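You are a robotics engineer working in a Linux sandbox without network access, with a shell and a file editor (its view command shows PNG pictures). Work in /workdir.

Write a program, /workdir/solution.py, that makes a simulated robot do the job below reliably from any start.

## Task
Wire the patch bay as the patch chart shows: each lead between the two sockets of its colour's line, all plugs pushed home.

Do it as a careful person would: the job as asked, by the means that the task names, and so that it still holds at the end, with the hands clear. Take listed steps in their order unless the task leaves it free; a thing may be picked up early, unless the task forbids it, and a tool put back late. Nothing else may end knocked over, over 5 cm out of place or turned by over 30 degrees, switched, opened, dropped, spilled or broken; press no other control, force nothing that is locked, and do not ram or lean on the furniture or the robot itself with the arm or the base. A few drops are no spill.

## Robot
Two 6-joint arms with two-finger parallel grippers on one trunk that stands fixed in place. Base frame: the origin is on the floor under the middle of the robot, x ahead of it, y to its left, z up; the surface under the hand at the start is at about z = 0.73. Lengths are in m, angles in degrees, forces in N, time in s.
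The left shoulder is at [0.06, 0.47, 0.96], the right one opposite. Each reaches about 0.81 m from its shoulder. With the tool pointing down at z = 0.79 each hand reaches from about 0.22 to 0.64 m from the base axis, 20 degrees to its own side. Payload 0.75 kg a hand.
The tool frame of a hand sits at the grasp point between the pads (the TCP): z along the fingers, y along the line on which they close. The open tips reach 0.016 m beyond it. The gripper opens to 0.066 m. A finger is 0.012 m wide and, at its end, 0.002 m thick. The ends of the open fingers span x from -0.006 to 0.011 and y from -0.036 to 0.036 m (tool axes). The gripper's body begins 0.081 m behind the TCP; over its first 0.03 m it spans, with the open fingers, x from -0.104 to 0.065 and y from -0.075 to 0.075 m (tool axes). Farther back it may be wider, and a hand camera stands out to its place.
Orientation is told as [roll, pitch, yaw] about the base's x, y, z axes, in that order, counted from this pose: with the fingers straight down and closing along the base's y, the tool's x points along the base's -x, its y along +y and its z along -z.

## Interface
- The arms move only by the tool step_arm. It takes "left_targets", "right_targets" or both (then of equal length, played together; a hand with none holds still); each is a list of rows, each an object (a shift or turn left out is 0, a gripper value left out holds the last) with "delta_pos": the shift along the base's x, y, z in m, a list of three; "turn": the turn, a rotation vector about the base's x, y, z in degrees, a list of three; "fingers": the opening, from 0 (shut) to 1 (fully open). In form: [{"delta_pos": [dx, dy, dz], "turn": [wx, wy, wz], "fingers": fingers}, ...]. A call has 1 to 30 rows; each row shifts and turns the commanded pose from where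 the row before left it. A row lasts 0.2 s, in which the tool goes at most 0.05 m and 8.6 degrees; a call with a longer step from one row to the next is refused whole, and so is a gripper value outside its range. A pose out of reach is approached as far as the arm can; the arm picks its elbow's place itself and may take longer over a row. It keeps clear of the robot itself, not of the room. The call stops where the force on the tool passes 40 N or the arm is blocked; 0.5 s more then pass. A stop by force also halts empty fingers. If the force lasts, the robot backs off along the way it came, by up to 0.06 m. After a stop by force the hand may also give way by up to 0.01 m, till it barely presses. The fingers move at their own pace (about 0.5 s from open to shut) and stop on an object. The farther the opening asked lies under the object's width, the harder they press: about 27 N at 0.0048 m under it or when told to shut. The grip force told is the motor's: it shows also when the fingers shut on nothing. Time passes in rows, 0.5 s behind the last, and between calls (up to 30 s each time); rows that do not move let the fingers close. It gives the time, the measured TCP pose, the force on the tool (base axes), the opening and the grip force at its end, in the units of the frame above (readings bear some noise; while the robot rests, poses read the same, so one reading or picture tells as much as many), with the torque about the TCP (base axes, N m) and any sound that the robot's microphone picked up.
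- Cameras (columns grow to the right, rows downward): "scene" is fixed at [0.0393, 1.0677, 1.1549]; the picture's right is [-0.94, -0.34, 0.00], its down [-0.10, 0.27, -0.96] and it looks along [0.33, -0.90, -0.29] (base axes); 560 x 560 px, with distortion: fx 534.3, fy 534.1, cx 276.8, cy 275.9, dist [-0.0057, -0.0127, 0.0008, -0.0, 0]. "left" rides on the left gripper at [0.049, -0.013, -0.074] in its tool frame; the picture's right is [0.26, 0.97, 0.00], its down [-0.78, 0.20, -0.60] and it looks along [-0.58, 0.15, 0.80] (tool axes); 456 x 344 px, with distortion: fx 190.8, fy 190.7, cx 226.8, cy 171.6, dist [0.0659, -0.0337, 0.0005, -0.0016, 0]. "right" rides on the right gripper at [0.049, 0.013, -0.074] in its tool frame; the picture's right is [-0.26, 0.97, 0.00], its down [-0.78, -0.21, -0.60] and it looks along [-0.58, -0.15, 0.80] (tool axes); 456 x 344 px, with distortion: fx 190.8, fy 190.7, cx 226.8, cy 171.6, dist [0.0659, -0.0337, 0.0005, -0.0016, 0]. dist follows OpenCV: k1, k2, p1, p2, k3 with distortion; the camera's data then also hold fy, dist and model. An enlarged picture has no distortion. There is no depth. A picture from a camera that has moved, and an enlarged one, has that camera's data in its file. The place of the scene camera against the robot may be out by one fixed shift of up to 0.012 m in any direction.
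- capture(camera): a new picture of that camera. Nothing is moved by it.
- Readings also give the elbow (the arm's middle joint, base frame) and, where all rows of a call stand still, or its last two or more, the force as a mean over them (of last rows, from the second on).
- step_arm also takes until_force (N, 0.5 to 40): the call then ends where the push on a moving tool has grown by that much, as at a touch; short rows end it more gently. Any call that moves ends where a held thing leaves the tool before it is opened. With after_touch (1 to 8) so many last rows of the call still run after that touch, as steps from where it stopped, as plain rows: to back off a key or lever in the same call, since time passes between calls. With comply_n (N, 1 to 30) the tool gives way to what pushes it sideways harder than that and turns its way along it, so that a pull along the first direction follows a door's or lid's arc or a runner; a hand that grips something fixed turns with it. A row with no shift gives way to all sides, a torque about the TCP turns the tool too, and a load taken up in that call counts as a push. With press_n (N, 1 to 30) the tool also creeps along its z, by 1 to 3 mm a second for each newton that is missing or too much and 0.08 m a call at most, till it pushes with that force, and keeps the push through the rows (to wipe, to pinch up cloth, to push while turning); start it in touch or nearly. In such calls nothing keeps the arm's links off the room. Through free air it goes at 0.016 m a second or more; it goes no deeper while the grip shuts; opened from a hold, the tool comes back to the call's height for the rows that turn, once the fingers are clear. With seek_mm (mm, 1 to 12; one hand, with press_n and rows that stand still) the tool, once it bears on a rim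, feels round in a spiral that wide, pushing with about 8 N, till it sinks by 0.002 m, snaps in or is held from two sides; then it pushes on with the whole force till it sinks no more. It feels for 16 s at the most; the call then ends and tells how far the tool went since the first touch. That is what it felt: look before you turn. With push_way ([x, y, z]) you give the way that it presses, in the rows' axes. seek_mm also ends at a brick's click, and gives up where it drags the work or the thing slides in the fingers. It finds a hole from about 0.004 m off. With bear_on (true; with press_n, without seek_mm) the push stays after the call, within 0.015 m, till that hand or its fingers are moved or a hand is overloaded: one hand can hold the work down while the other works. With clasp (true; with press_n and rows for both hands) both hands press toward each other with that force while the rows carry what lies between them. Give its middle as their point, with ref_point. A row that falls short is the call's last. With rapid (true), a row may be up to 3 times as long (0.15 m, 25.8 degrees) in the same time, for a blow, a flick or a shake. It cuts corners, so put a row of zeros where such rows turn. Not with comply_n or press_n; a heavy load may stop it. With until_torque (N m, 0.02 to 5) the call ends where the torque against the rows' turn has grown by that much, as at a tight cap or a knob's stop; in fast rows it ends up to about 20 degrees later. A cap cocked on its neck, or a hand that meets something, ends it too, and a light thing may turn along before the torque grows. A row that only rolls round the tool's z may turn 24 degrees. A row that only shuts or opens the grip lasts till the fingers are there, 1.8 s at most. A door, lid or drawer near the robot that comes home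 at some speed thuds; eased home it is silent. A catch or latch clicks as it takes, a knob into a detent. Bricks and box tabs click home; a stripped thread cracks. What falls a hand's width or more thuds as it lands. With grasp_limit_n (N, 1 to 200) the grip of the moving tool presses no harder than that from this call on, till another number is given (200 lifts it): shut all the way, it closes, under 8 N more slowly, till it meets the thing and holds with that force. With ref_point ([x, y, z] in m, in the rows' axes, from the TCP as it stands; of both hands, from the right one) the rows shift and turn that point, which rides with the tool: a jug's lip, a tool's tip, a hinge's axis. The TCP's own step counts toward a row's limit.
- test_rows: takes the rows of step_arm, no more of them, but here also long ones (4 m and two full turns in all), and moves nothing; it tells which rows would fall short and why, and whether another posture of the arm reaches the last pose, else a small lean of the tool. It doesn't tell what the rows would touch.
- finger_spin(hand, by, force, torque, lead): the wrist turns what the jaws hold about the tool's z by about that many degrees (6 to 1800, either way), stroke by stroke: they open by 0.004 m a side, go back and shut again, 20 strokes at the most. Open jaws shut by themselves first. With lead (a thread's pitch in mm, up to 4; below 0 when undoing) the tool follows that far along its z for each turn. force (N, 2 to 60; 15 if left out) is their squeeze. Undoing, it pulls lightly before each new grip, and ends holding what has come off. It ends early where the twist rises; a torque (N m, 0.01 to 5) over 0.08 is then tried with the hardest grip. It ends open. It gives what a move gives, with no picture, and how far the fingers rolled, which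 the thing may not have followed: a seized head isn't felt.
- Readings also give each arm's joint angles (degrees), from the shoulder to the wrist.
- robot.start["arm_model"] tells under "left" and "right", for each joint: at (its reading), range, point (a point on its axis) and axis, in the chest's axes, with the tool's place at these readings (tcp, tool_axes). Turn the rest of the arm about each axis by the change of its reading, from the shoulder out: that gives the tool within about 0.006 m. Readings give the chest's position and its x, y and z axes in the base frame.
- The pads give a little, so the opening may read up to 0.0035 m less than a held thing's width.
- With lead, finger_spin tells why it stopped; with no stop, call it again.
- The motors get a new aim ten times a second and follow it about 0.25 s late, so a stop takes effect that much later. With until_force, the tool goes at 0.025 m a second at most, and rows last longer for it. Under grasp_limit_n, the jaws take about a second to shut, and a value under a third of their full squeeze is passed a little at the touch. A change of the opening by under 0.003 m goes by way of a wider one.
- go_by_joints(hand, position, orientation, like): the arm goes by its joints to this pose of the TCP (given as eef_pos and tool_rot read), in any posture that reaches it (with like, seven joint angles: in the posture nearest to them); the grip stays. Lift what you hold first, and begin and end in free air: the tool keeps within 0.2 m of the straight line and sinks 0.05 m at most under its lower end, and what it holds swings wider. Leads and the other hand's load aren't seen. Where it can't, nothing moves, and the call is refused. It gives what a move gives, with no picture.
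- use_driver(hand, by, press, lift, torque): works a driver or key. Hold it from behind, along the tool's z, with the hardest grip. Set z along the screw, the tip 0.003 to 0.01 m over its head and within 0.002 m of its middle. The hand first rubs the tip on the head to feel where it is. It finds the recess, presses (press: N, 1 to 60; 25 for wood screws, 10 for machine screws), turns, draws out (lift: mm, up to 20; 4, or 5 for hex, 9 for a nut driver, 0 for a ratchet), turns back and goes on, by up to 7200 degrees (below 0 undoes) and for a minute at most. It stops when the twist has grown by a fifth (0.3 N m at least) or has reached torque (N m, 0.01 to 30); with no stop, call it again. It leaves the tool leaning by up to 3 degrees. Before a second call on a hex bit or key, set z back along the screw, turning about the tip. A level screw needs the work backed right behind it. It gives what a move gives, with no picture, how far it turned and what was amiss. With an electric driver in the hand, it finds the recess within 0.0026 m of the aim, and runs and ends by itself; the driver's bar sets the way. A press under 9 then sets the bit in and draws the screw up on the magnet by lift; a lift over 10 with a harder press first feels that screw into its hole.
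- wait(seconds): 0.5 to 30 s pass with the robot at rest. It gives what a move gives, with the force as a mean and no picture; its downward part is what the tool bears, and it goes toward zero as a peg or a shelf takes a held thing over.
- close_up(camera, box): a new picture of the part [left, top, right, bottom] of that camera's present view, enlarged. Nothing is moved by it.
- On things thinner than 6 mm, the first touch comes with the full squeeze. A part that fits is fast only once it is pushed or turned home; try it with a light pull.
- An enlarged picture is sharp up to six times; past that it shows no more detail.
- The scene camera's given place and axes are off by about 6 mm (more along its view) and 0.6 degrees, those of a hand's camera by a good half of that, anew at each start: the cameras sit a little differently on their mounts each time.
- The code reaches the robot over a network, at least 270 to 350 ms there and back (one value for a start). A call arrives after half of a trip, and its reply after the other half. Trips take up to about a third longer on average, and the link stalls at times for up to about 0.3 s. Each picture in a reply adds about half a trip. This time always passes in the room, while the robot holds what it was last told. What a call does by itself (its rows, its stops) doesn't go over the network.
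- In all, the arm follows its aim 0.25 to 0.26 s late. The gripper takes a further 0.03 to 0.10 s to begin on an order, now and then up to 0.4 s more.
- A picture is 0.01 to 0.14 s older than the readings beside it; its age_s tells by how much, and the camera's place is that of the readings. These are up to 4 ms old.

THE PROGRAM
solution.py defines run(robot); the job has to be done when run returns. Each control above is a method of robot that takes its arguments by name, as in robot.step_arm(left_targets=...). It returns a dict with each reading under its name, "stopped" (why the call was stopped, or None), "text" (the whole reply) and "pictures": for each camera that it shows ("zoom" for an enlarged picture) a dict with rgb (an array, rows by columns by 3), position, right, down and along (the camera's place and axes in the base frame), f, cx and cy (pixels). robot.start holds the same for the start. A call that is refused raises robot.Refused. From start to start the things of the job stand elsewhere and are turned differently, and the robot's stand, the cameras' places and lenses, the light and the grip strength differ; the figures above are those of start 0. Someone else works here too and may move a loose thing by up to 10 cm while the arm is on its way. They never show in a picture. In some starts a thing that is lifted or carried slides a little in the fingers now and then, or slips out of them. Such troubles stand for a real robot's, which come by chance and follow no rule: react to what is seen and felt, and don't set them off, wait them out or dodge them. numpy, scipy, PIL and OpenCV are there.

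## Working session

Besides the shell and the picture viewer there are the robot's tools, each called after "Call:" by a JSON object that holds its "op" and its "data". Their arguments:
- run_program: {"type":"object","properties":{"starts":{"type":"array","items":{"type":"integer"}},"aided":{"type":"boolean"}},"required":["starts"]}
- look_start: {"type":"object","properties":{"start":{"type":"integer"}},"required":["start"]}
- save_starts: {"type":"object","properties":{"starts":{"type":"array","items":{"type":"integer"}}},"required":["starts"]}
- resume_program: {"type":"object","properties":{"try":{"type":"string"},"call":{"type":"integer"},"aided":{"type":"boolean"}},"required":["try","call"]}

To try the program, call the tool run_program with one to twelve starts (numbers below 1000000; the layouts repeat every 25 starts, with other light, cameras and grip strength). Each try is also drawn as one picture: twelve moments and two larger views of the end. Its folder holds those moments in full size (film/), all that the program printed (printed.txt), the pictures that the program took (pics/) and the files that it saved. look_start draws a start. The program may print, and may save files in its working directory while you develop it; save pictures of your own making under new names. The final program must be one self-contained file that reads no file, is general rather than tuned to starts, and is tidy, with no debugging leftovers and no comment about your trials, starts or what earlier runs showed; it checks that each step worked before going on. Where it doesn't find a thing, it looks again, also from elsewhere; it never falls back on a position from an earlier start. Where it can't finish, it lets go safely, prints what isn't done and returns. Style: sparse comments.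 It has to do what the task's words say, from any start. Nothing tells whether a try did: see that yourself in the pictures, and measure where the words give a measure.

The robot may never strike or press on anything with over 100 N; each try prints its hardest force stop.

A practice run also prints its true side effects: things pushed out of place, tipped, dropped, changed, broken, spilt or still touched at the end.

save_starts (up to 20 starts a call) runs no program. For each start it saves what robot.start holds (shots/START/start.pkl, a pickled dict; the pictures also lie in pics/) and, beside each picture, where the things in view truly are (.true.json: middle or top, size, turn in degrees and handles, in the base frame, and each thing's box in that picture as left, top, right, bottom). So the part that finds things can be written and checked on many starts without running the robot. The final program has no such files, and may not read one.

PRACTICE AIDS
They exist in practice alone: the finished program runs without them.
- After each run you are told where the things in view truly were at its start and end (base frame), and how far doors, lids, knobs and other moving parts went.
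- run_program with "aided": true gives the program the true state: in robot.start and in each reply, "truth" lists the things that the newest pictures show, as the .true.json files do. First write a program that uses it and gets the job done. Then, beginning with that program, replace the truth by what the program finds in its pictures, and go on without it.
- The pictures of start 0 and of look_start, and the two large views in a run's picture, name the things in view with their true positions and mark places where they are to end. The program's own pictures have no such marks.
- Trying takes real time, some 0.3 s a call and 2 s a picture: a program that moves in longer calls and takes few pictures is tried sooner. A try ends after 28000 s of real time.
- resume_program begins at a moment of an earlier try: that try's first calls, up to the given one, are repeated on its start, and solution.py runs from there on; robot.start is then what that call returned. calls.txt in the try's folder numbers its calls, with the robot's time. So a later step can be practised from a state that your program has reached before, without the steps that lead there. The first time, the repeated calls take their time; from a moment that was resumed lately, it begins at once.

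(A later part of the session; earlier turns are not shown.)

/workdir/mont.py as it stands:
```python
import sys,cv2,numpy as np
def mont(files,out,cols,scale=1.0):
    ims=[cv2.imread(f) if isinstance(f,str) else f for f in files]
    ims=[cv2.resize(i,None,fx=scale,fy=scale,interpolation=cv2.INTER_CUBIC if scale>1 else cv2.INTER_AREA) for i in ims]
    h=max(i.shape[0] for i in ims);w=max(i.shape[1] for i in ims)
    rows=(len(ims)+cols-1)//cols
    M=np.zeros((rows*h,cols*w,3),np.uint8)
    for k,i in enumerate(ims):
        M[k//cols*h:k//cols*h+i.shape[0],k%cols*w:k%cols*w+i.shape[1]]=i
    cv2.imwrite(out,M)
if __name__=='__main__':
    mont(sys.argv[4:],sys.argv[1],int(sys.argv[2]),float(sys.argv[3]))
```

Call:
{"op": "run_program", "data": {"starts": [0,4,13]}}

```text
start 0: the program ran to its end; ended at 132 s after 117 calls; force stops 0; side effects: none; picture: runs/005_start0/film.png
truly, at the start (base frame, m): red patch lead middle [0.402, 0.295, 0.74]; red patch plug middle [0.413, 0.196, 0.737], turned 175.0 degrees; red patch plug middle [0.37, 0.2, 0.737], turned 175.0 degrees; yellow patch lead middle [0.259, -0.247, 0.733]; yellow patch plug middle [0.233, -0.149, 0.737], turned 2.0 degrees; yellow patch plug middle [0.277, -0.148, 0.737], turned 2.0 degrees; green patch lead middle [0.422, 0.383, 0.733]; green patch plug middle [0.466, 0.293, 0.737], turned -166.0 degrees; green patch plug middle [0.424, 0.282, 0.737], turned -166.0 degrees; blue patch lead middle [0.347, -0.229, 0.733]; blue patch plug middle [0.343, -0.128, 0.737], turned -10.0 degrees; blue patch plug middle [0.386, -0.135, 0.737], turned -10.0 degrees; orange patch lead middle [0.318, 0.306, 0.733]; orange patch plug middle [0.314, 0.205, 0.737], turned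 165.0 degrees; orange patch plug middle [0.272, 0.216, 0.737], turned 165.0 degrees; white patch lead middle [0.392, 0.105, 0.733]
truly, at the end (base frame, m): red patch lead middle [0.402, 0.295, 0.74]; red patch plug middle [0.413, 0.196, 0.737], turned 175.0 degrees; red patch plug middle [0.37, 0.2, 0.737], turned 175.0 degrees; yellow patch lead middle [0.259, -0.247, 0.733]; yellow patch plug middle [0.233, -0.149, 0.737], turned 2.0 degrees; yellow patch plug middle [0.277, -0.148, 0.737], turned 2.0 degrees; green patch lead middle [0.422, 0.383, 0.733]; green patch plug middle [0.466, 0.293, 0.737], turned -166.0 degrees; green patch plug middle [0.424, 0.282, 0.737], turned -166.0 degrees; blue patch lead middle [0.347, -0.229, 0.733]; blue patch plug middle [0.343, -0.128, 0.737], turned -10.0 degrees; blue patch plug middle [0.386, -0.135, 0.737], turned -10.0 degrees; orange patch lead middle [0.318, 0.306, 0.733]; orange patch plug middle [0.314, 0.205, 0.737], turned 165.0 degrees; orange patch plug middle [0.272, 0.216, 0.737], turned 165.0 degrees; white patch lead middle [0.392, 0.105, 0.733]
real 169.69500708580017

start 4: the program ran to its end; ended at 136 s after 117 calls; force stops 0; side effects: none; picture: runs/005_start4/film.png
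truly, at the start (base frame, m): red patch lead middle [0.387, 0.393, 0.733]; red patch plug middle [0.438, 0.305, 0.737], turned -163.0 degrees; red patch plug middle [0.396, 0.292, 0.737], turned -163.0 degrees; yellow patch lead middle [0.306, -0.303, 0.733]; yellow patch plug middle [0.299, -0.202, 0.737], turned -9.0 degrees; yellow patch plug middle [0.343, -0.208, 0.737], turned -9.0 degrees; green patch lead middle [0.501, 0.377, 0.733]; green patch plug middle [0.522, 0.278, 0.737], turned 180.0 degrees; green patch plug middle [0.479, 0.278, 0.737], turned -180.0 degrees; blue patch lead middle [0.403, -0.229, 0.733]; blue patch plug middle [0.39, -0.129, 0.737], turned -5.0 degrees; blue patch plug middle [0.433, -0.132, 0.737], turned -5.0 degrees; orange patch lead middle [0.293, 0.373, 0.733]; orange patch plug middle [0.346, 0.287, 0.737], turned -161.0 degrees; orange patch plug middle [0.304, 0.272, 0.737], turned -161.0 degrees; white patch lead middle [0.363, 0.227, 0.733]
truly, at the end (base frame, m): red patch lead middle [0.387, 0.393, 0.733]; red patch plug middle [0.438, 0.305, 0.737], turned -163.0 degrees; red patch plug middle [0.396, 0.292, 0.737], turned -163.0 degrees; yellow patch lead middle [0.306, -0.303, 0.733]; yellow patch plug middle [0.299, -0.202, 0.737], turned -9.0 degrees; yellow patch plug middle [0.343, -0.208, 0.737], turned -9.0 degrees; green patch lead middle [0.501, 0.377, 0.733]; green patch plug middle [0.522, 0.278, 0.737], turned 180.0 degrees; green patch plug middle [0.479, 0.278, 0.737], turned -180.0 degrees; blue patch lead middle [0.403, -0.229, 0.733]; blue patch plug middle [0.39, -0.129, 0.737], turned -5.0 degrees; blue patch plug middle [0.433, -0.132, 0.737], turned -5.0 degrees; orange patch lead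 middle [0.293, 0.373, 0.733]; orange patch plug middle [0.346, 0.287, 0.737], turned -161.0 degrees; orange patch plug middle [0.304, 0.272, 0.737], turned -161.0 degrees; white patch lead middle [0.363, 0.227, 0.733]
real 172.1202313899994

start 13: the program ran to its end; ended at 135 s after 117 calls; force stops 0; side effects: none; picture: runs/005_start13/film.png
truly, at the start (base frame, m): red patch lead middle [0.416, 0.243, 0.733]; red patch plug middle [0.445, 0.146, 0.737], turned -176.0 degrees; red patch plug middle [0.402, 0.143, 0.737], turned -176.0 degrees; yellow patch lead middle [0.3, -0.33, 0.733]; yellow patch plug middle [0.288, -0.23, 0.737], turned -6.0 degrees; yellow patch plug middle [0.331, -0.234, 0.737], turned -6.0 degrees; green patch lead middle [0.489, 0.353, 0.733]; green patch plug middle [0.521, 0.258, 0.737], turned -174.0 degrees; green patch plug middle [0.477, 0.253, 0.737], turned -174.0 degrees; blue patch lead middle [0.448, -0.281, 0.733]; blue patch plug middle [0.389, -0.199, 0.737], turned 23.0 degrees; blue patch plug middle [0.429, -0.181, 0.737], turned 23.0 degrees; orange patch lead middle [0.404, 0.365, 0.733]; orange patch plug middle [0.413, 0.264, 0.737], turned 172.0 degrees; orange patch plug middle [0.371, 0.27, 0.737], turned 173.0 degrees; white patch lead middle [0.378, 0.106, 0.733]
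truly, at the end (base frame, m): red patch lead middle [0.416, 0.243, 0.733]; red patch plug middle [0.445, 0.146, 0.737], turned -176.0 degrees; red patch plug middle [0.402, 0.143, 0.737], turned -176.0 degrees; yellow patch lead middle [0.3, -0.33, 0.733]; yellow patch plug middle [0.288, -0.23, 0.737], turned -6.0 degrees; yellow patch plug middle [0.331, -0.234, 0.737], turned -6.0 degrees; green patch lead middle [0.489, 0.353, 0.733]; green patch plug middle [0.521, 0.258, 0.737], turned -174.0 degrees; green patch plug middle [0.477, 0.253, 0.737], turned -174.0 degrees; blue patch lead middle [0.448, -0.281, 0.733]; blue patch plug middle [0.389, -0.199, 0.737], turned 23.0 degrees; blue patch plug middle [0.429, -0.181, 0.737], turned 23.0 degrees; orange patch lead middle [0.404, 0.365, 0.733]; orange patch plug middle [0.413, 0.264, 0.737], turned 172.0 degrees; orange patch plug middle [0.371, 0.27, 0.737], turned 173.0 degrees; white patch lead middle [0.378, 0.106, 0.733]
real 176.08167695999146
```

```bash
cd /workdir; cat > an1.py <<'E'
import pickle,numpy as np,cv2
from mont import mont
log=pickle.load(open('runs/005_start0/log.pkl','rb'))
ims=[r['pictures']['zoom']['rgb'][:,:,::-1] for t,r,c in log if t.startswith('cap')]
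print(len(ims),ims[0].shape,{k:v for k,v in log[3][1]['pictures']['zoom'].items() if k!='rgb'})
l2=pickle.load(open('runs/005_start4/log.pkl','rb'))
l3=pickle.load(open('runs/005_start13/log.pkl','rb'))
g=lambda l:[r['pictures']['zoom']['rgb'][:,:,::-1] for t,r,c in l if t.startswith('cap')]
mont([ims[0],ims[2],ims[30],g(l2)[5],g(l3)[16],g(l3)[44]],'v/a.png',3,1)
E
python3 an1.py
```

```text
56 (347, 456, 3) {'position': array([ 0.2904, -0.0221,  0.8684]), 'right': array([-0.0078,  0.9908, -0.1354]), 'down': array([0.7245, 0.0989, 0.6821]), 'along': array([ 0.6893, -0.0927, -0.7186]), 'f': 388.7, 'cx': 224.9, 'cy': 172.7, 'age_s': 0.053}
```

View /workdir/v/a.png

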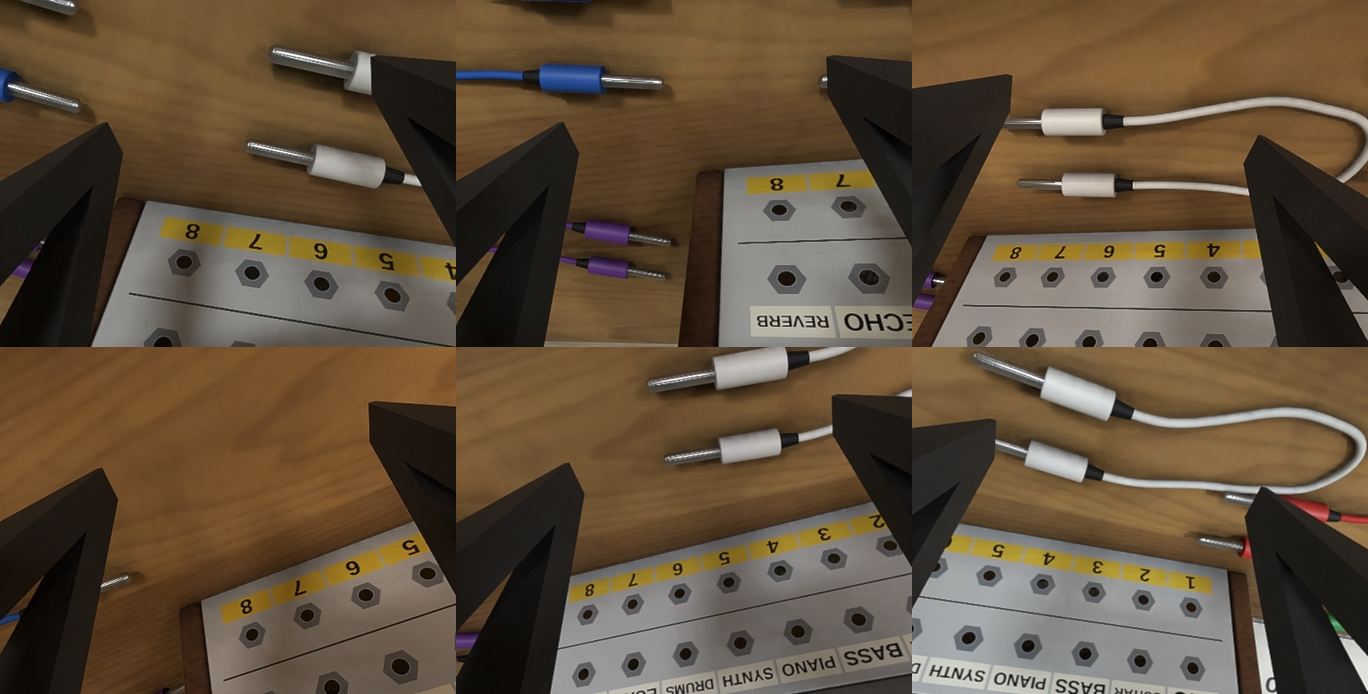

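```bash
cd /workdir; cat > an2.py <<'E'
import pickle,numpy as np,cv2
from scipy.optimize import least_squares
from scipy.spatial.transform import Rotation as Rot
def holes(rgb):
    g=cv2.GaussianBlur(rgb.astype(np.float32).mean(2),(0,0),0.7)
    bg=cv2.morphologyEx(g,cv2.MORPH_CLOSE,cv2.getStructuringElement(cv2.MORPH_ELLIPSE,(55,55)))
    m=(g<0.33*bg).astype(np.uint8)
    n,lab,st,ce=cv2.connectedComponentsWithStats(m)
    out=[]
    for i in range(1,n):
        x,y,w,h,a=st[i]
        if 25<a<900 and a>0.68*w*h and 0.5<w/h<2 and x>1 and y>1 and x+w<rgb.shape[1]-1 and y+h<rgb.shape[0]-1: out.append([*ce[i],a])
    return np.array(out)
log=pickle.load(open('runs/005_start13/log.pkl','rb'))
P=[r['pictures']['zoom'] for t,r,c in log if t.startswith('cap')]
for idx,flip in((16,0),(44,1)):
    p=P[idx];H=holes(p['rgb'])
    K=np.array([[p['f'],0,p['cx']],[0,p['f'],p['cy']],[0,0,1]])
    R=np.array([p['right'],p['down'],p['along']]).T
    d=(R@np.linalg.inv(K)@np.c_[H[:,:2],np.ones(len(H))].T).T
    X=p['position']+d*((0.5-p['position'][0])/d[:,0])[:,None]
    z=X[:,2]; up=z>np.mean([z.min(),z.max()])
    obj=[];img=[]
    for row in(0,1):
        I=np.where(up==row)[0]; I=I[np.argsort(-X[I,1])]
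        for k,i in enumerate(I):
            obj.append([k if flip else 8-len(I)+k,row]);img.append(H[i,:2])
    obj=np.array(obj,float);img=np.array(img)
    print(np.c_[obj,img].round(1))
    def pts(x): return np.c_[0*obj[:,0],-(obj[:,0]-3.5)*0.028,obj[:,1]*x[6]]@Rot.from_rotvec(x[:3]).as_matrix().T+x[3:6]
    def res(x):
        c=(pts(x)-p['position'])@R
        return (c[:,:2]/c[:,2:]*p['f']+[p['cx'],p['cy']]-img).ravel()
    s=least_squares(res,[0,0,0,0.5,0,0.76,0.035]);print(np.degrees(s.x[:3]),s.x[3:],np.abs(s.fun).max())
    x=s.x
    S=4000
    u,v=np.meshgrid(np.arange(-0.15,0.15,1/S),np.arange(0.08,-0.045,-1/S))
    W=np.stack([0*u,-u,v],-1)@Rot.from_rotvec(x[:3]).as_matrix().T+x[3:6]
    c=(W-p['position'])@R
    im=cv2.remap(p['rgb'],(c[...,0]/c[...,2]*p['f']+p['cx']).astype('f4'),(c[...,1]/c[...,2]*p['f']+p['cy']).astype('f4'),cv2.INTER_CUBIC)
    cv2.imwrite(f'v/r{flip}.png',im[:,:,::-1])
E
python3 an2.py; python3 mont.py v/a.png 1 1 v/r0.png v/r1.png
```

```text
[[  7.    0.  332.5  92. ]
 [ -5.    1.  433.7 198.2]
 [ -4.    1.  377.5 211. ]
 [ -3.    1.  402.1 272. ]
 [ -2.    1.  323.6 223.1]
 [ -1.    1.  341.6 284.1]
 [  0.    1.  272.4 234.9]
 [  1.    1.  283.9 295.6]
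 [  2.    1.  223.1 246. ]
 [  3.    1.  229.1 306.6]
 [  4.    1.  176.1 256.8]
 [  5.    1.  176.9 317. ]
 [  6.    1.  131.2 267.1]
 [  7.    1.  127.1 326.8]]
[  5.81237456 -45.4821407   12.74105659] [ 127.83031811   31.65426297 -126.95728754  182.99286104] 38.280296602676685
[[  0.    0.  278.8 259.9]
 [  1.    0.  230.9 252.3]
 [  2.    0.  181.5 244.6]
 [  3.    0.  130.3 236.4]
 [  4.    0.   77.  228.1]
 [  0.    1.  280.5 320.9]
 [  1.    1.  227.8 313.8]
 [  2.    1.  172.8 306.2]
 [  3.    1.  115.7 298.7]
 [  4.    1.   56.1 290.6]]
[0.51925132 0.99297566 1.32314613] [0.45341179 0.00534814 0.78544432 0.03406606] 0.11735277436571323
```

View /workdir/v/a.png

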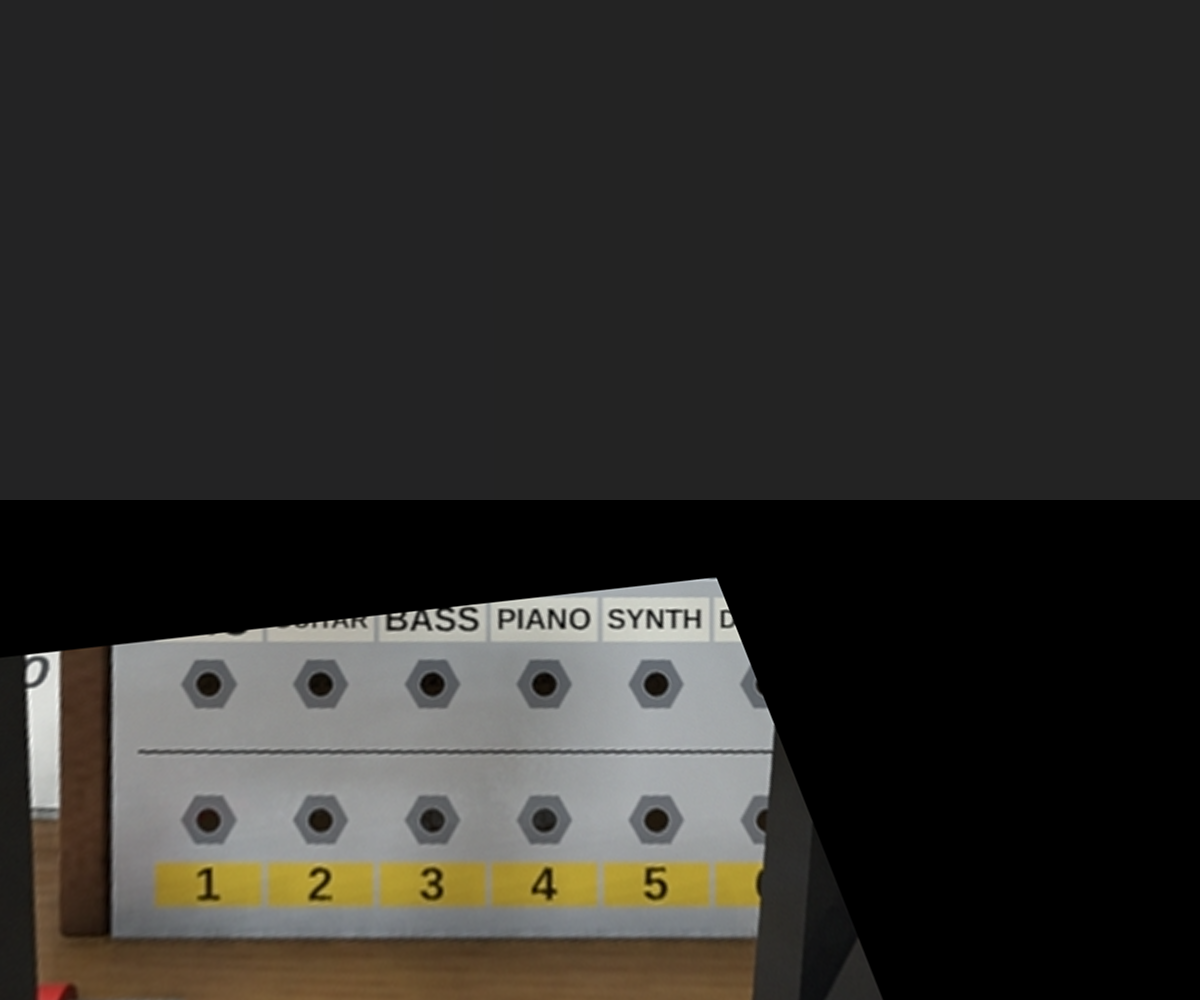

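```bash
cd /workdir; cat > an3.py <<'E'
import pickle,numpy as np,cv2,itertools
from scipy.optimize import least_squares
from scipy.spatial.transform import Rotation as Rot
exec(open('an2.py').read().split('log=')[0])
GR=np.array([[0,-(c-3.5)*0.028,r*0.034] for r in(0,1) for c in range(8)])
def cam(p): return np.array([p['right'],p['down'],p['along']]).T,np.array([[p['f'],0,p['cx']],[0,p['f'],p['cy']],[0,0,1]])
S=2000
U,V=np.meshgrid(np.arange(-0.14,0.14,1/S),np.arange(0.065,-0.035,-1/S))
def rect(p,rv,tv):
    R,K=cam(p)
    c=np.stack([0*U,-U,V],-1)@cv2.Rodrigues(rv)[0].T+tv.ravel()
    mx,my=(c[...,0]/c[...,2]*p['f']+p['cx']).astype('f4'),(c[...,1]/c[...,2]*p['f']+p['cy']).astype('f4')
    return cv2.remap(p['rgb'],mx,my,cv2.INTER_LINEAR)
def solve(p):
    H=holes(p['rgb'])
    if len(H)<5: return None
    R,K=cam(p)
    d=(R@np.linalg.inv(K)@np.c_[H[:,:2],np.ones(len(H))].T).T
    best=None
    for D in np.arange(0.1,0.28,0.004):
      for yaw in np.radians(np.arange(-10,11,5)):
        n=np.array([np.cos(yaw),np.sin(yaw),0]);e=np.array([np.sin(yaw),-np.cos(yaw),0])
        X=d*(D/(d@n))[:,None]; uv=np.c_[X@e/0.028,X[:,2]/0.034]
        for i in range(len(H)):
            g=uv-uv[i]; r=np.round(g); err=np.hypot(*(g-r).T); ok=(err<0.2)&(r[:,1]>=0)&(r[:,1]<=1)
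            sc=(1-err[ok]/0.25).sum()
            if (r[ok,1]==1).any() and (best is None or sc>best[0]): best=(sc,ok,r)
    if best is None: return None
    sc,ok,r=best
    if ok.sum()<5: return None
    r=r[ok];r[:,0]-=r[:,0].min();img=H[ok,:2].copy()
    out=[]
    for sh in range(0,8-int(r[:,0].max())):
        obj=GR[(r[:,1]*8+r[:,0]+sh).astype(int)]
        rv=cv2.Rodrigues(R.T)[0]; tv=(R.T@(np.array([0.17,0,-0.1])-obj.mean(0)*[0,1,0])).reshape(3,1)
        _,rv,tv=cv2.solvePnP(obj,img,K,None,rv.copy(),tv.copy(),True)
        e=np.abs(cv2.projectPoints(obj,rv,tv,K,None)[0][:,0]-img).max()
        out.append((rv,tv,e,obj,img))
    return out
if __name__=='__main__':
    log=pickle.load(open('runs/005_start13/log.pkl','rb'))
    P=[r['pictures']['zoom'] for t,r,c in log if t.startswith('cap')]
    a=rect(P[16],*solve(P[16])[-1][:2]);b=rect(P[44],*solve(P[44])[0][:2])
    T=np.where((U<-0.0)[...,None],b,a); cv2.imwrite('v/T.png',T[:,:,::-1])
    def hp(i):
        g=np.log(i.astype('f4').mean(2)+10); h=cv2.GaussianBlur(g,(0,0),1)-cv2.GaussianBlur(g,(0,0),4)
        ok=cv2.erode((cv2.dilate(i.max(2),np.ones((9,9)))>75).astype('u1'),np.ones((11,11)))
        return h*ok
    Th=hp(T)
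    data={}
    for s in(0,4,13):
        log=pickle.load(open(f'runs/005_start{s}/log.pkl','rb'));data[s]=[]
        for k,(t,r,c) in enumerate(log):
            if not t.startswith('cap'): continue
            p=r['pictures']['zoom'];o=solve(p)
            if not o: continue
            sc=[(hp(rect(p,*x[:2]))*Th).sum() for x in o]
            rv,tv,e,obj,img=o[int(np.argmax(sc))]
            if e>0.8: continue
            R,K=cam(p);Rb=R@cv2.Rodrigues(rv)[0];pb=p['position']+R@tv.ravel()
            h=t.split()[1]
            data[s].append(dict(h=h,k=k,obj=obj,img=img,K=K,R=R,pos=p['position'],read=log[k-1][1],cmd=c[h],rv=rv,tv=tv))
            if s==13: print(s,h,k,len(obj),round(e,2),pb.round(4),Rot.from_matrix(Rb).as_rotvec(degrees=True).round(2),log[k-1][1][h+'_eef_pos'])
    pickle.dump(data,open('pnp.pkl','wb')); print({s:len(d) for s,d in data.items()})
E
python3 an3.py
```

```text
13 right 5 8 0.13 [0.4609 0.0245 0.7925] [-0.19 -2.06  2.08] [0.3513, 0.0588, 0.8311]
13 right 7 7 0.14 [0.4635 0.0043 0.7915] [-0.42 -2.5   2.67] [0.3591, -0.0756, 0.8359]
13 right 11 12 0.17 [0.4584 0.0107 0.7947] [-0.24 -2.02  2.41] [0.3465, -0.0059, 0.8488]
13 right 13 7 0.14 [0.4586 0.0155 0.7878] [ 0.08 -2.08  2.79] [0.3519, -0.0096, 0.8092]
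13 right 15 12 0.19 [0.4582 0.025  0.7929] [ 0.08 -2.32  1.74] [0.3465, 0.0673, 0.8417]
13 right 17 8 0.13 [0.4536 0.0088 0.7857] [ 0.4  -1.66  3.24] [0.3478, -0.0414, 0.8037]
13 right 21 5 0.03 [ 0.4579 -0.0468  0.787 ] [ 0.49 -1.7   3.21] [0.3345, -0.0798, 0.8077]
13 right 29 11 0.19 [0.4598 0.0102 0.7891] [ 0.02 -2.13  2.71] [0.366, -0.02, 0.8223]
13 right 31 9 0.18 [0.4521 0.0186 0.788 ] [ 0.51 -1.48  2.91] [0.3407, 0.0358, 0.8216]
13 right 36 13 0.12 [0.4541 0.0171 0.791 ] [ 0.4  -2.1   2.79] [0.3305, 0.0019, 0.8315]
13 right 38 11 0.2 [0.4529 0.0152 0.79  ] [ 0.38 -1.87  2.89] [0.325, -0.013, 0.8226]
13 right 40 11 0.1 [0.4533 0.0124 0.7901] [ 0.4  -2.    2.92] [0.3258, -0.0328, 0.8227]
13 right 42 12 0.12 [0.4541 0.0145 0.791 ] [ 0.39 -2.08  2.88] [0.3305, -0.0167, 0.8319]
13 right 44 11 0.14 [ 0.4572 -0.0417  0.7923] [ 0.38 -2.03  2.84] [0.329, -0.0192, 0.8389]
13 right 46 11 0.1 [0.4544 0.0149 0.7921] [ 0.37 -2.06  2.77] [0.3312, -0.0127, 0.8378]
13 right 48 10 0.2 [0.4536 0.0153 0.7889] [ 0.43 -1.92  2.95] [0.331, -0.0129, 0.8176]
13 right 50 10 0.36 [0.4537 0.0145 0.7894] [ 0.39 -2.03  2.86] [0.3288, -0.0194, 0.82]
13 right 52 11 0.12 [ 0.458  -0.0134  0.7907] [ 0.3  -2.07  2.82] [0.3463, -0.0147, 0.8318]
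13 right 54 12 0.3 [0.4536 0.0148 0.7897] [ 0.39 -2.01  2.88] [0.3296, -0.0154, 0.8221]
13 right 56 11 0.72 [0.4503 0.015  0.7905] [ 0.52 -1.58  3.19] [0.3097, -0.0164, 0.8232]
13 right 58 12 0.15 [0.4533 0.0149 0.7915] [ 0.42 -2.05  2.88] [0.3262, -0.0147, 0.8326]
13 left 61 8 0.12 [0.45   0.0175 0.7882] [0.32 1.41 1.3 ] [0.3249, 0.1195, 0.8524]
13 left 67 10 0.12 [ 0.4611 -0.051   0.7945] [-0.52  0.89  0.9 ] [0.3525, 0.0261, 0.8535]
13 left 69 13 0.64 [0.4544 0.003  0.7892] [0.73 1.42 1.5 ] [0.336, 0.0078, 0.8579]
13 left 71 6 0.11 [ 0.4618 -0.0047  0.7843] [0.31 1.35 1.22] [0.3602, -0.0297, 0.8036]
13 left 75 10 0.15 [ 0.4621 -0.001   0.7884] [-0.26  1.38  0.77] [0.3672, -0.0005, 0.8297]
13 left 79 9 0.29 [ 0.4531 -0.0027  0.7795] [0.79 1.76 1.36] [0.3172, 0.0006, 0.8014]
13 left 81 10 0.16 [ 0.4614 -0.0049  0.7906] [0.46 0.73 1.03] [0.3628, -0.0484, 0.8464]
13 left 85 10 0.14 [0.4573 0.0045 0.7822] [0.66 1.72 1.44] [0.3613, 0.0284, 0.817]
13 left 91 6 0.13 [0.4531 0.0162 0.7835] [0.71 1.07 1.37] [0.3375, 0.1049, 0.8263]
13 left 94 10 0.11 [0.4533 0.0054 0.7855] [0.51 1.21 1.31] [0.326, 0.0428, 0.8298]
13 left 96 12 0.16 [0.4539 0.0036 0.7869] [0.51 1.23 1.22] [0.3294, 0.0276, 0.8378]
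13 left 98 12 0.14 [0.4536 0.028  0.7871] [0.52 1.39 1.17] [0.3296, 0.0079, 0.8368]
13 left 100 12 0.15 [0.4535 0.0027 0.7854] [0.5  1.32 1.27] [0.3263, 0.0246, 0.8278]
13 left 102 12 0.17 [0.4528 0.0028 0.7875] [0.52 1.41 1.24] [0.3253, 0.0272, 0.8429]
13 left 104 11 0.13 [0.4536 0.0028 0.7878] [0.47 1.16 1.17] [0.3277, 0.0211, 0.8414]
13 left 106 10 0.38 [0.454  0.0028 0.7845] [0.55 1.47 1.46] [0.3281, 0.0209, 0.8215]
13 left 108 12 0.23 [0.4534 0.0028 0.7844] [0.51 1.47 1.34] [0.3254, 0.0282, 0.823]
13 left 110 12 0.19 [0.4565 0.0035 0.787 ] [0.5  1.15 1.28] [0.3465, 0.0256, 0.8358]
13 left 112 12 0.28 [0.4541 0.003  0.7855] [0.47 1.26 1.26] [0.3294, 0.0259, 0.8276]
13 left 114 12 0.18 [0.4511 0.0024 0.7853] [0.57 1.29 1.29] [0.3106, 0.0261, 0.8291]
13 left 116 12 0.19 [0.4533 0.0031 0.7869] [0.52 1.27 1.21] [0.3262, 0.0253, 0.8373]
{0: 45, 4: 44, 13: 42}
```

```bash
cd /workdir; cat > an4.py <<'E'
import pickle,numpy as np,cv2
from scipy.optimize import least_squares
from scipy.spatial.transform import Rotation as Rot
np.set_printoptions(precision=3,suppress=True,linewidth=170)
R0=np.diag([-1.,1,-1])
J=[0,1,3,4,5,6]
def chain(m,q):
    R=np.eye(3);t=np.array([0,0,0.96]);out=[]
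    for k,j in enumerate(J):
        a=np.array(m['axis'][j]);p=np.array(m['point'][j])
        out.append((R@a,R@p+t))
        Q=Rot.from_rotvec(a*np.radians(q[k]-m['at'][j])).as_matrix()
        t=t+R@(p-Q@p);R=R@Q
    return out,R@np.array(m['tcp'])+t,R@np.array(m['tool_axes']).T
def ik(m,q,p,R):
    q=np.array(q,float)
    for i in range(6):
        ax,P,Q=chain(m,q)
        Jm=np.array([np.r_[np.cross(a,P-c),a] for a,c in ax]).T
        q+=np.degrees(np.linalg.solve(Jm,np.r_[p-P,Rot.from_matrix(R@Q.T).as_rotvec()]))
    return q
if __name__=='__main__':
  data=pickle.load(open('pnp.pkl','rb'))
  for s in data:
    M=pickle.load(open(f'shots/{s}/start.pkl','rb'))['arm_model']
    D=data[s]
    for d in D:
        h=d['h'];d['q']=np.array(d['read'][h+'_joint angles'])[J];d['ax'],p,R=chain(M[h],d['q'])
        d['qc']=ik(M[h],d['q'],*d['cmd']); d['fk']=p-d['read'][h+'_eef_pos']
        d['Rb']=cv2.Rodrigues(d['rv'])[0]
        tcp=np.array(d['read'][h+'_eef_pos'])
        d['g']=np.array([np.cross(tcp+R@[0,0,-0.12]-c,[0,0,-1])@a for a,c in d['ax']])
    print('fk err',np.abs([d['fk'] for d in D]).max(0))
    if s==0:
        for d in D[::3]: print(d['h'],d['q'],d['qc']-d['q'])
    def res(x,mode):
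        sc=x[0];pb=np.r_[x[1:3],0.73+x[3]];Rb=Rot.from_rotvec([0,0,x[4]]).as_matrix();out=[]
        for d in D:
            y=x[5:][24*(d['h']=='left'):][:24]
            dq=y[:6]+(mode>0)*y[12:18]*d['g']+(mode>1)*y[18:24]*np.tanh((d['qc']-d['q'])/0.1)
            R=d['R']@Rot.from_rotvec(y[6:9]).as_matrix();p=d['pos']+d['R']@y[9:12]
            for (a,c),e in list(zip(d['ax'],dq))[::-1]:
                Q=Rot.from_rotvec(a*e).as_matrix();R=Q@R;p=c+Q@(p-c)
            ctr=d['obj'].mean(0)
            e=p+R@(d['Rb']@ctr+d['tv'].ravel())*sc-(pb+Rb@ctr*sc)
            e[1]-=np.round(e[1]/(0.028*sc))*0.028*sc*(mode>=0)
            out.append(np.r_[e*1000,Rot.from_matrix(R@d['Rb']@Rb.T).as_rotvec(degrees=True)*3])
        pri=np.r_[np.full(6,0.03),np.full(3,0.005),np.full(3,0.003),np.full(6,0.1),np.full(6,0.02)]
        return np.r_[np.ravel(out),0.5*x[5:]/np.r_[pri,pri]]
    x=np.r_[1.16,0.48,0.01,0.035,0.03,np.zeros(48)]
    for h in('left','right'):pass
    x=least_squares(res,x,args=(-1,),loss='cauchy',f_scale=3,max_nfev=15).x
    for mode in(0,1,2):
        o=least_squares(res,x,args=(mode,),loss='soft_l1',max_nfev=12);x=o.x
        e=o.fun[:6*len(D)].reshape(-1,6)/[1,1,1,3,3,3]
        print(s,mode,x[:5],'pitch',x[0]*28,'rms',np.median(np.abs(e),0)*1.48,'max',np.abs(e).max(0))
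    for y in(x[5:29],x[29:]): print(' off',np.degrees(y[:6]),'cam',np.degrees(y[6:9]),y[9:12]*1000,'\n  flex',np.degrees(y[12:18]),'lash',np.degrees(y[18:]))
E
time python3 an4.py
```

```text
fk err [0.001 0.001 0.001]
right [62.5 54.5 46.5 -4.3 70.3 83. ] [ 0.154  1.291 -2.702  0.776  0.917  0.006]
right [ 65.7  68.1  17.8 -11.1  91.8  72.9] [   1.282 -152.085  305.008    1.963 -149.562   13.483]
right [ 60.3  32.2  98.6 -19.9  37.4  67.3] [  1.749   4.05  -10.131   0.991   7.942  -0.245]
right [ 65.4  40.3  74.8 -17.2  57.3  73.7] [  1.421   8.669 -18.492   2.518  12.063  -2.375]
right [ 64.6  37.1  80.6 -17.6  54.5  73.7] [  1.38    7.536 -16.035   2.573  10.864  -2.127]
right [ 64.7  39.1  80.5 -18.   52.1  74.8] [  1.28    7.162 -14.96    2.642  10.754  -2.469]
right [ 64.7  38.6  79.8 -17.4  54.5  73.7] [  1.28    6.036 -15.235   2.373  10.864  -2.127]
left [ 59.4  23.5 100.5 -17.9  54.1  59.8] [-0.129  0.7   -1.916  0.711  0.63  -0.866]
left [ 64.9  36.4  77.1 -18.9  57.6  63.5] [-0.011  0.581 -1.226  0.401  0.983 -0.261]
left [ 59.4  36.5  90.6 -19.4  57.9  84. ] [ 0.058 -1.071 -0.275  0.611 -0.264  0.033]
left [ 62.7  44.3  71.5 -22.1  63.3  61.7] [ 0.166  0.286 -1.853  0.47   0.925 -0.837]
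left [ 63.5  35.2  84.8 -16.8  55.8  72.2] [-0.425 -1.008 -0.796  0.687  0.185 -0.791]
left [ 64.6  38.4  79.2 -16.4  58.4  72.2] [-0.488 -1.019 -1.051  0.655  0.403 -0.603]
left [ 64.5  38.6  80.  -16.9  56.   72.8] [-0.388  0.616 -0.999  0.684  0.22  -0.326]
left [ 64.   38.5  79.  -16.4  58.5  71.9] [ 0.112 -1.119 -0.851  0.655  0.303 -0.303]
0 0 [ 1.178  0.454  0.067  0.035 -0.001] pitch 32.97864957289912 rms [0.135 0.169 0.18  0.078 0.089 0.092] max [0.494 0.447 0.599 0.113 0.211 0.272]
0 1 [ 1.178  0.454  0.067  0.036 -0.001] pitch 32.99518017438289 rms [0.123 0.156 0.194 0.064 0.078 0.1  ] max [0.542 0.435 0.596 0.124 0.213 0.265]
0 2 [ 1.179  0.455  0.068  0.036 -0.001] pitch 33.001992680943005 rms [0.15  0.181 0.172 0.06  0.071 0.084] max [0.5   0.445 0.549 0.134 0.218 0.26 ]
 off [ 0.382  0.147 -0.131 -0.783 -0.489 -2.296] cam [-0.481 -0.223 -0.223] [-1.63  -1.634  1.795] 
  flex [ 0.     0.409 -1.498 -1.908 -1.11  -0.004] lash [ 0.013 -0.036 -0.099  0.03   0.004 -0.036]
 off [ 0.781 -0.096  0.036 -3.147  0.232 -3.035] cam [-0.523  0.388  0.406] [-0.278 -3.948 -2.803] 
  flex [ 0.     0.532  0.289  2.434  0.671 -0.041] lash [ 0.001 -0.001 -0.071  0.098 -0.032  0.017]
fk err [0.001 0.001 0.001]
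4 0 [ 1.14   0.471  0.071  0.046 -0.03 ] pitch 31.919252345313385 rms [2.301 0.36  1.519 0.125 0.179 0.095] max [20.515  6.566 11.272  1.003  0.66   0.5  ]
4 1 [ 1.128  0.463  0.082  0.031 -0.067] pitch 31.59373649817396 rms [1.877 0.498 1.012 0.12  0.164 0.091] max [19.666 12.942 10.54   1.353  1.259  0.433]
4 2 [ 1.125  0.463  0.082  0.033 -0.065] pitch 31.500891491567952 rms [2.217 0.439 0.726 0.097 0.161 0.111] max [19.338 13.444 10.624  2.007  1.262  0.844]
 off [ 4.505  8.518 -6.817  2.308 -2.126  5.404] cam [-0.161 -4.934 -0.497] [ 72.721 -11.224   0.729] 
  flex [ 0.    -4.836 -2.237 -3.581  5.058 -0.042] lash [-0.29  -0.394  0.106  0.132  0.454  0.1  ]
 off [ 2.027  5.757 -5.927  4.888  0.552  3.355] cam [-0.329  0.103  0.045] [-9.428  3.706 -9.461] 
  flex [-0.    -5.329  8.94  -3.3    1.526  0.001] lash [-0.024  0.008  0.166 -0.324 -0.07  -0.059]
fk err [0.001 0.001 0.001]
13 0 [1.179 0.49  0.003 0.036 0.043] pitch 32.998639860442665 rms [0.269 0.143 0.161 0.028 0.114 0.055] max [2.604 0.622 0.523 0.089 0.415 0.278]
13 1 [1.18  0.49  0.002 0.037 0.043] pitch 33.027379718304616 rms [0.264 0.158 0.145 0.028 0.111 0.052] max [2.568 0.632 0.536 0.097 0.413 0.285]
13 2 [1.178 0.49  0.002 0.037 0.042] pitch 32.97503929585692 rms [0.27  0.166 0.144 0.033 0.094 0.049] max [2.516 0.702 0.489 0.11  0.413 0.28 ]
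 off [-1.109 -0.125  0.343  1.975  0.435 -1.736] cam [0.236 0.054 0.023] [-6.206  3.533  1.011] 
  flex [ 0.    -0.026 -0.165 -0.347 -4.802 -0.005] lash [-0.025 -0.011 -0.152 -0.046  0.192 -0.019]
 off [ 0.691 -0.294  0.041 -1.57  -0.146  2.709] cam [ 0.083 -0.016 -0.087] [ 0.035 -3.92   4.766] 
  flex [-0.     0.159  1.029 -4.073  0.51  -0.015] lash [-0.011 -0.007 -0.018  0.047 -0.299  0.005]
real	2m19.793s
user	2m27.609s
sys	0m0.186s
```

```bash
cd /workdir; cat > solution.py <<'E'
import numpy as np, pickle, time, os
from scipy.spatial.transform import Rotation as Rot
R0=np.diag([-1.,1,-1])
def rot(rpy): return Rot.from_euler('xyz',rpy,degrees=True).as_matrix()@R0
J=[0,1,3,4,5,6]
def chain(m,q):
    R=np.eye(3);t=np.array([0,0,0.96]);out=[]
    for k,j in enumerate(J):
        a=np.array(m['axis'][j]);p=np.array(m['point'][j])
        out.append((R@a,R@p+t))
        Q=Rot.from_rotvec(a*np.radians(q[k]-m['at'][j])).as_matrix()
        t=t+R@(p-Q@p);R=R@Q
    return out,R@np.array(m['tcp'])+t,R@np.array(m['tool_axes']).T
def run(robot):
    log=[('start',robot.start,None)]
    st=dict(robot.start);M=st['arm_model']
    HS=('left','right')
    cmd={h:(np.array(st[h+'_eef_pos']),rot(st[h+'_tool_rot'])) for h in HS}
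    def keep(r,tag):
        log.append((tag,r,dict(cmd)))
        if 'left_eef_pos' in r: st.update(r)
        return r
    def go(T,extra=0):
        D={h:(p-cmd[h][0],Rot.from_matrix(R@cmd[h][1].T).as_rotvec(degrees=True)) for h,(p,R) in T.items()}
        n=max(int(max(np.linalg.norm(d)/0.035,np.linalg.norm(w)/7))+1 for d,w in D.values())
        cmd.update(T)
        r=keep(robot.step_arm(**{h+'_targets':[{'delta_pos':list(d/n),'turn':list(w/n)} for _ in range(n)]+[{}]*extra for h,(d,w) in D.items()}),'go')
        if r['stopped']: print(r['text'])
    rng=np.random.default_rng(0)
    for x,y,z in((0.37,0.13,0.80),(0.33,0.3,0.82)):
        go({'left':(np.array([x,y,z]),rot([0,-20,0])),'right':(np.array([x,-y,z]),rot([0,-20,0]))})
        q0={h:np.array(st[h+'_joint angles'])[J] for h in HS}
        seq=[0,1,2,3,4,3,2,1,0,-1,-2,-3,-4,-3,-2,-1,0,1,2]
        for s in seq:
            go({h:chain(M[h],q0[h]+s*np.array([.4,-.6,.8,.6,-.7,.6]))[1:] for h in HS})
            if s in(4,-4,0):
                for k in range(2): keep(robot.wait(seconds=0.5),'wait')
        for k in range(20):
            go({h:chain(M[h],q0[h]+rng.uniform(-1,1,6)*[1.5,2,2.5,2,2,2])[1:] for h in HS},extra=2)
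            if k%5==0: keep(robot.wait(seconds=1),'wait')
    for d in(0.002,-0.002):
        print(robot.test_rows(left_targets=[{'delta_pos':[0,-0.6,0]}])['text'])
    pickle.dump(log,open('log.pkl','wb'))
E
```

```text
(no output)
```

Call:
{"op": "run_program", "data": {"starts": [0,4,13]}}

```text
start 0: the program ran to its end; ended at 146 s after 110 calls; force stops 0; side effects: none; picture: runs/006_start0/film.png
truly, at the start (base frame, m): red patch lead middle [0.402, 0.295, 0.74]; red patch plug middle [0.413, 0.196, 0.737], turned 175.0 degrees; red patch plug middle [0.37, 0.2, 0.737], turned 175.0 degrees; yellow patch lead middle [0.259, -0.247, 0.733]; yellow patch plug middle [0.233, -0.149, 0.737], turned 2.0 degrees; yellow patch plug middle [0.277, -0.148, 0.737], turned 2.0 degrees; green patch lead middle [0.422, 0.383, 0.733]; green patch plug middle [0.466, 0.293, 0.737], turned -166.0 degrees; green patch plug middle [0.424, 0.282, 0.737], turned -166.0 degrees; blue patch lead middle [0.347, -0.229, 0.733]; blue patch plug middle [0.343, -0.128, 0.737], turned -10.0 degrees; blue patch plug middle [0.386, -0.135, 0.737], turned -10.0 degrees; orange patch lead middle [0.318, 0.306, 0.733]; orange patch plug middle [0.314, 0.205, 0.737], turned 165.0 degrees; orange patch plug middle [0.272, 0.216, 0.737], turned 165.0 degrees; white patch lead middle [0.392, 0.105, 0.733]
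truly, at the end (base frame, m): red patch lead middle [0.402, 0.295, 0.74]; red patch plug middle [0.413, 0.196, 0.737], turned 175.0 degrees; red patch plug middle [0.37, 0.2, 0.737], turned 175.0 degrees; yellow patch lead middle [0.259, -0.247, 0.733]; yellow patch plug middle [0.233, -0.149, 0.737], turned 2.0 degrees; yellow patch plug middle [0.277, -0.148, 0.737], turned 2.0 degrees; green patch lead middle [0.422, 0.383, 0.733]; green patch plug middle [0.466, 0.293, 0.737], turned -166.0 degrees; green patch plug middle [0.424, 0.282, 0.737], turned -166.0 degrees; blue patch lead middle [0.347, -0.229, 0.733]; blue patch plug middle [0.343, -0.128, 0.737], turned -10.0 degrees; blue patch plug middle [0.386, -0.135, 0.737], turned -10.0 degrees; orange patch lead middle [0.318, 0.306, 0.733]; orange patch plug middle [0.314, 0.205, 0.737], turned 165.0 degrees; orange patch plug middle [0.272, 0.216, 0.737], turned 165.0 degrees; white patch lead middle [0.392, 0.105, 0.733]
left hand would fall short: row 1 (row 1: joint 2 at its end (1 is at the shoulder); short by 0.206 m and 0.0 degrees; no clear posture reaches the last pose from here)
left hand would fall short: row 1 (row 1: joint 2 at its end (1 is at the shoulder); short by 0.206 m and 0.0 degrees; no clear posture reaches the last pose from here)

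start 4: the program ran to its end; ended at 149 s after 110 calls; force stops 0; side effects: none; picture: runs/006_start4/film.png
truly, at the start (base frame, m): red patch lead middle [0.387, 0.393, 0.733]; red patch plug middle [0.438, 0.305, 0.737], turned -163.0 degrees; red patch plug middle [0.396, 0.292, 0.737], turned -163.0 degrees; yellow patch lead middle [0.306, -0.303, 0.733]; yellow patch plug middle [0.299, -0.202, 0.737], turned -9.0 degrees; yellow patch plug middle [0.343, -0.208, 0.737], turned -9.0 degrees; green patch lead middle [0.501, 0.377, 0.733]; green patch plug middle [0.522, 0.278, 0.737], turned 180.0 degrees; green patch plug middle [0.479, 0.278, 0.737], turned -180.0 degrees; blue patch lead middle [0.403, -0.229, 0.733]; blue patch plug middle [0.39, -0.129, 0.737], turned -5.0 degrees; blue patch plug middle [0.433, -0.132, 0.737], turned -5.0 degrees; orange patch lead middle [0.293, 0.373, 0.733]; orange patch plug middle [0.346, 0.287, 0.737], turned -161.0 degrees; orange patch plug middle [0.304, 0.272, 0.737], turned -161.0 degrees; white patch lead middle [0.363, 0.227, 0.733]
truly, at the end (base frame, m): red patch lead middle [0.387, 0.393, 0.733]; red patch plug middle [0.438, 0.305, 0.737], turned -163.0 degrees; red patch plug middle [0.396, 0.292, 0.737], turned -163.0 degrees; yellow patch lead middle [0.306, -0.303, 0.733]; yellow patch plug middle [0.299, -0.202, 0.737], turned -9.0 degrees; yellow patch plug middle [0.343, -0.208, 0.737], turned -9.0 degrees; green patch lead middle [0.501, 0.377, 0.733]; green patch plug middle [0.522, 0.278, 0.737], turned 180.0 degrees; green patch plug middle [0.479, 0.278, 0.737], turned -180.0 degrees; blue patch lead middle [0.403, -0.229, 0.733]; blue patch plug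 middle [0.39, -0.129, 0.737], turned -5.0 degrees; blue patch plug middle [0.433, -0.132, 0.737], turned -5.0 degrees; orange patch lead middle [0.293, 0.373, 0.733]; orange patch plug middle [0.346, 0.287, 0.737], turned -161.0 degrees; orange patch plug middle [0.304, 0.272, 0.737], turned -161.0 degrees; white patch lead middle [0.363, 0.227, 0.733]
left hand would fall short: row 1 (row 1: joint 2 at its end (1 is at the shoulder); short by 0.205 m and 0.0 degrees; no clear posture reaches the last pose from here)
left hand would fall short: row 1 (row 1: joint 2 at its end (1 is at the shoulder); short by 0.205 m and 0.0 degrees; no clear posture reaches the last pose from here)

start 13: the program ran to its end; ended at 147 s after 110 calls; force stops 0; side effects: none; picture: runs/006_start13/film.png
truly, at the start (base frame, m): red patch lead middle [0.416, 0.243, 0.733]; red patch plug middle [0.445, 0.146, 0.737], turned -176.0 degrees; red patch plug middle [0.402, 0.143, 0.737], turned -176.0 degrees; yellow patch lead middle [0.3, -0.33, 0.733]; yellow patch plug middle [0.288, -0.23, 0.737], turned -6.0 degrees; yellow patch plug middle [0.331, -0.234, 0.737], turned -6.0 degrees; green patch lead middle [0.489, 0.353, 0.733]; green patch plug middle [0.521, 0.258, 0.737], turned -174.0 degrees; green patch plug middle [0.477, 0.253, 0.737], turned -174.0 degrees; blue patch lead middle [0.448, -0.281, 0.733]; blue patch plug middle [0.389, -0.199, 0.737], turned 23.0 degrees; blue patch plug middle [0.429, -0.181, 0.737], turned 23.0 degrees; orange patch lead middle [0.404, 0.365, 0.733]; orange patch plug middle [0.413, 0.264, 0.737], turned 172.0 degrees; orange patch plug middle [0.371, 0.27, 0.737], turned 173.0 degrees; white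 patch lead middle [0.378, 0.106, 0.733]
truly, at the end (base frame, m): red patch lead middle [0.416, 0.243, 0.733]; red patch plug middle [0.445, 0.146, 0.737], turned -176.0 degrees; red patch plug middle [0.402, 0.143, 0.737], turned -176.0 degrees; yellow patch lead middle [0.3, -0.33, 0.733]; yellow patch plug middle [0.288, -0.23, 0.737], turned -6.0 degrees; yellow patch plug middle [0.331, -0.234, 0.737], turned -6.0 degrees; green patch lead middle [0.489, 0.353, 0.733]; green patch plug middle [0.521, 0.258, 0.737], turned -174.0 degrees; green patch plug middle [0.477, 0.253, 0.737], turned -174.0 degrees; blue patch lead middle [0.448, -0.281, 0.733]; blue patch plug middle [0.389, -0.199, 0.737], turned 23.0 degrees; blue patch plug middle [0.429, -0.181, 0.737], turned 23.0 degrees; orange patch lead middle [0.404, 0.365, 0.733]; orange patch plug middle [0.413, 0.264, 0.737], turned 172.0 degrees; orange patch plug middle [0.371, 0.27, 0.737], turned 173.0 degrees; white patch lead middle [0.378, 0.106, 0.733]
left hand would fall short: row 1 (row 1: joint 2 at its end (1 is at the shoulder); short by 0.201 m and 0.0 degrees; no clear posture reaches the last pose from here)
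left hand would fall short: row 1 (row 1: joint 2 at its end (1 is at the shoulder); short by 0.201 m and 0.0 degrees; no clear posture reaches the last pose from here)
```

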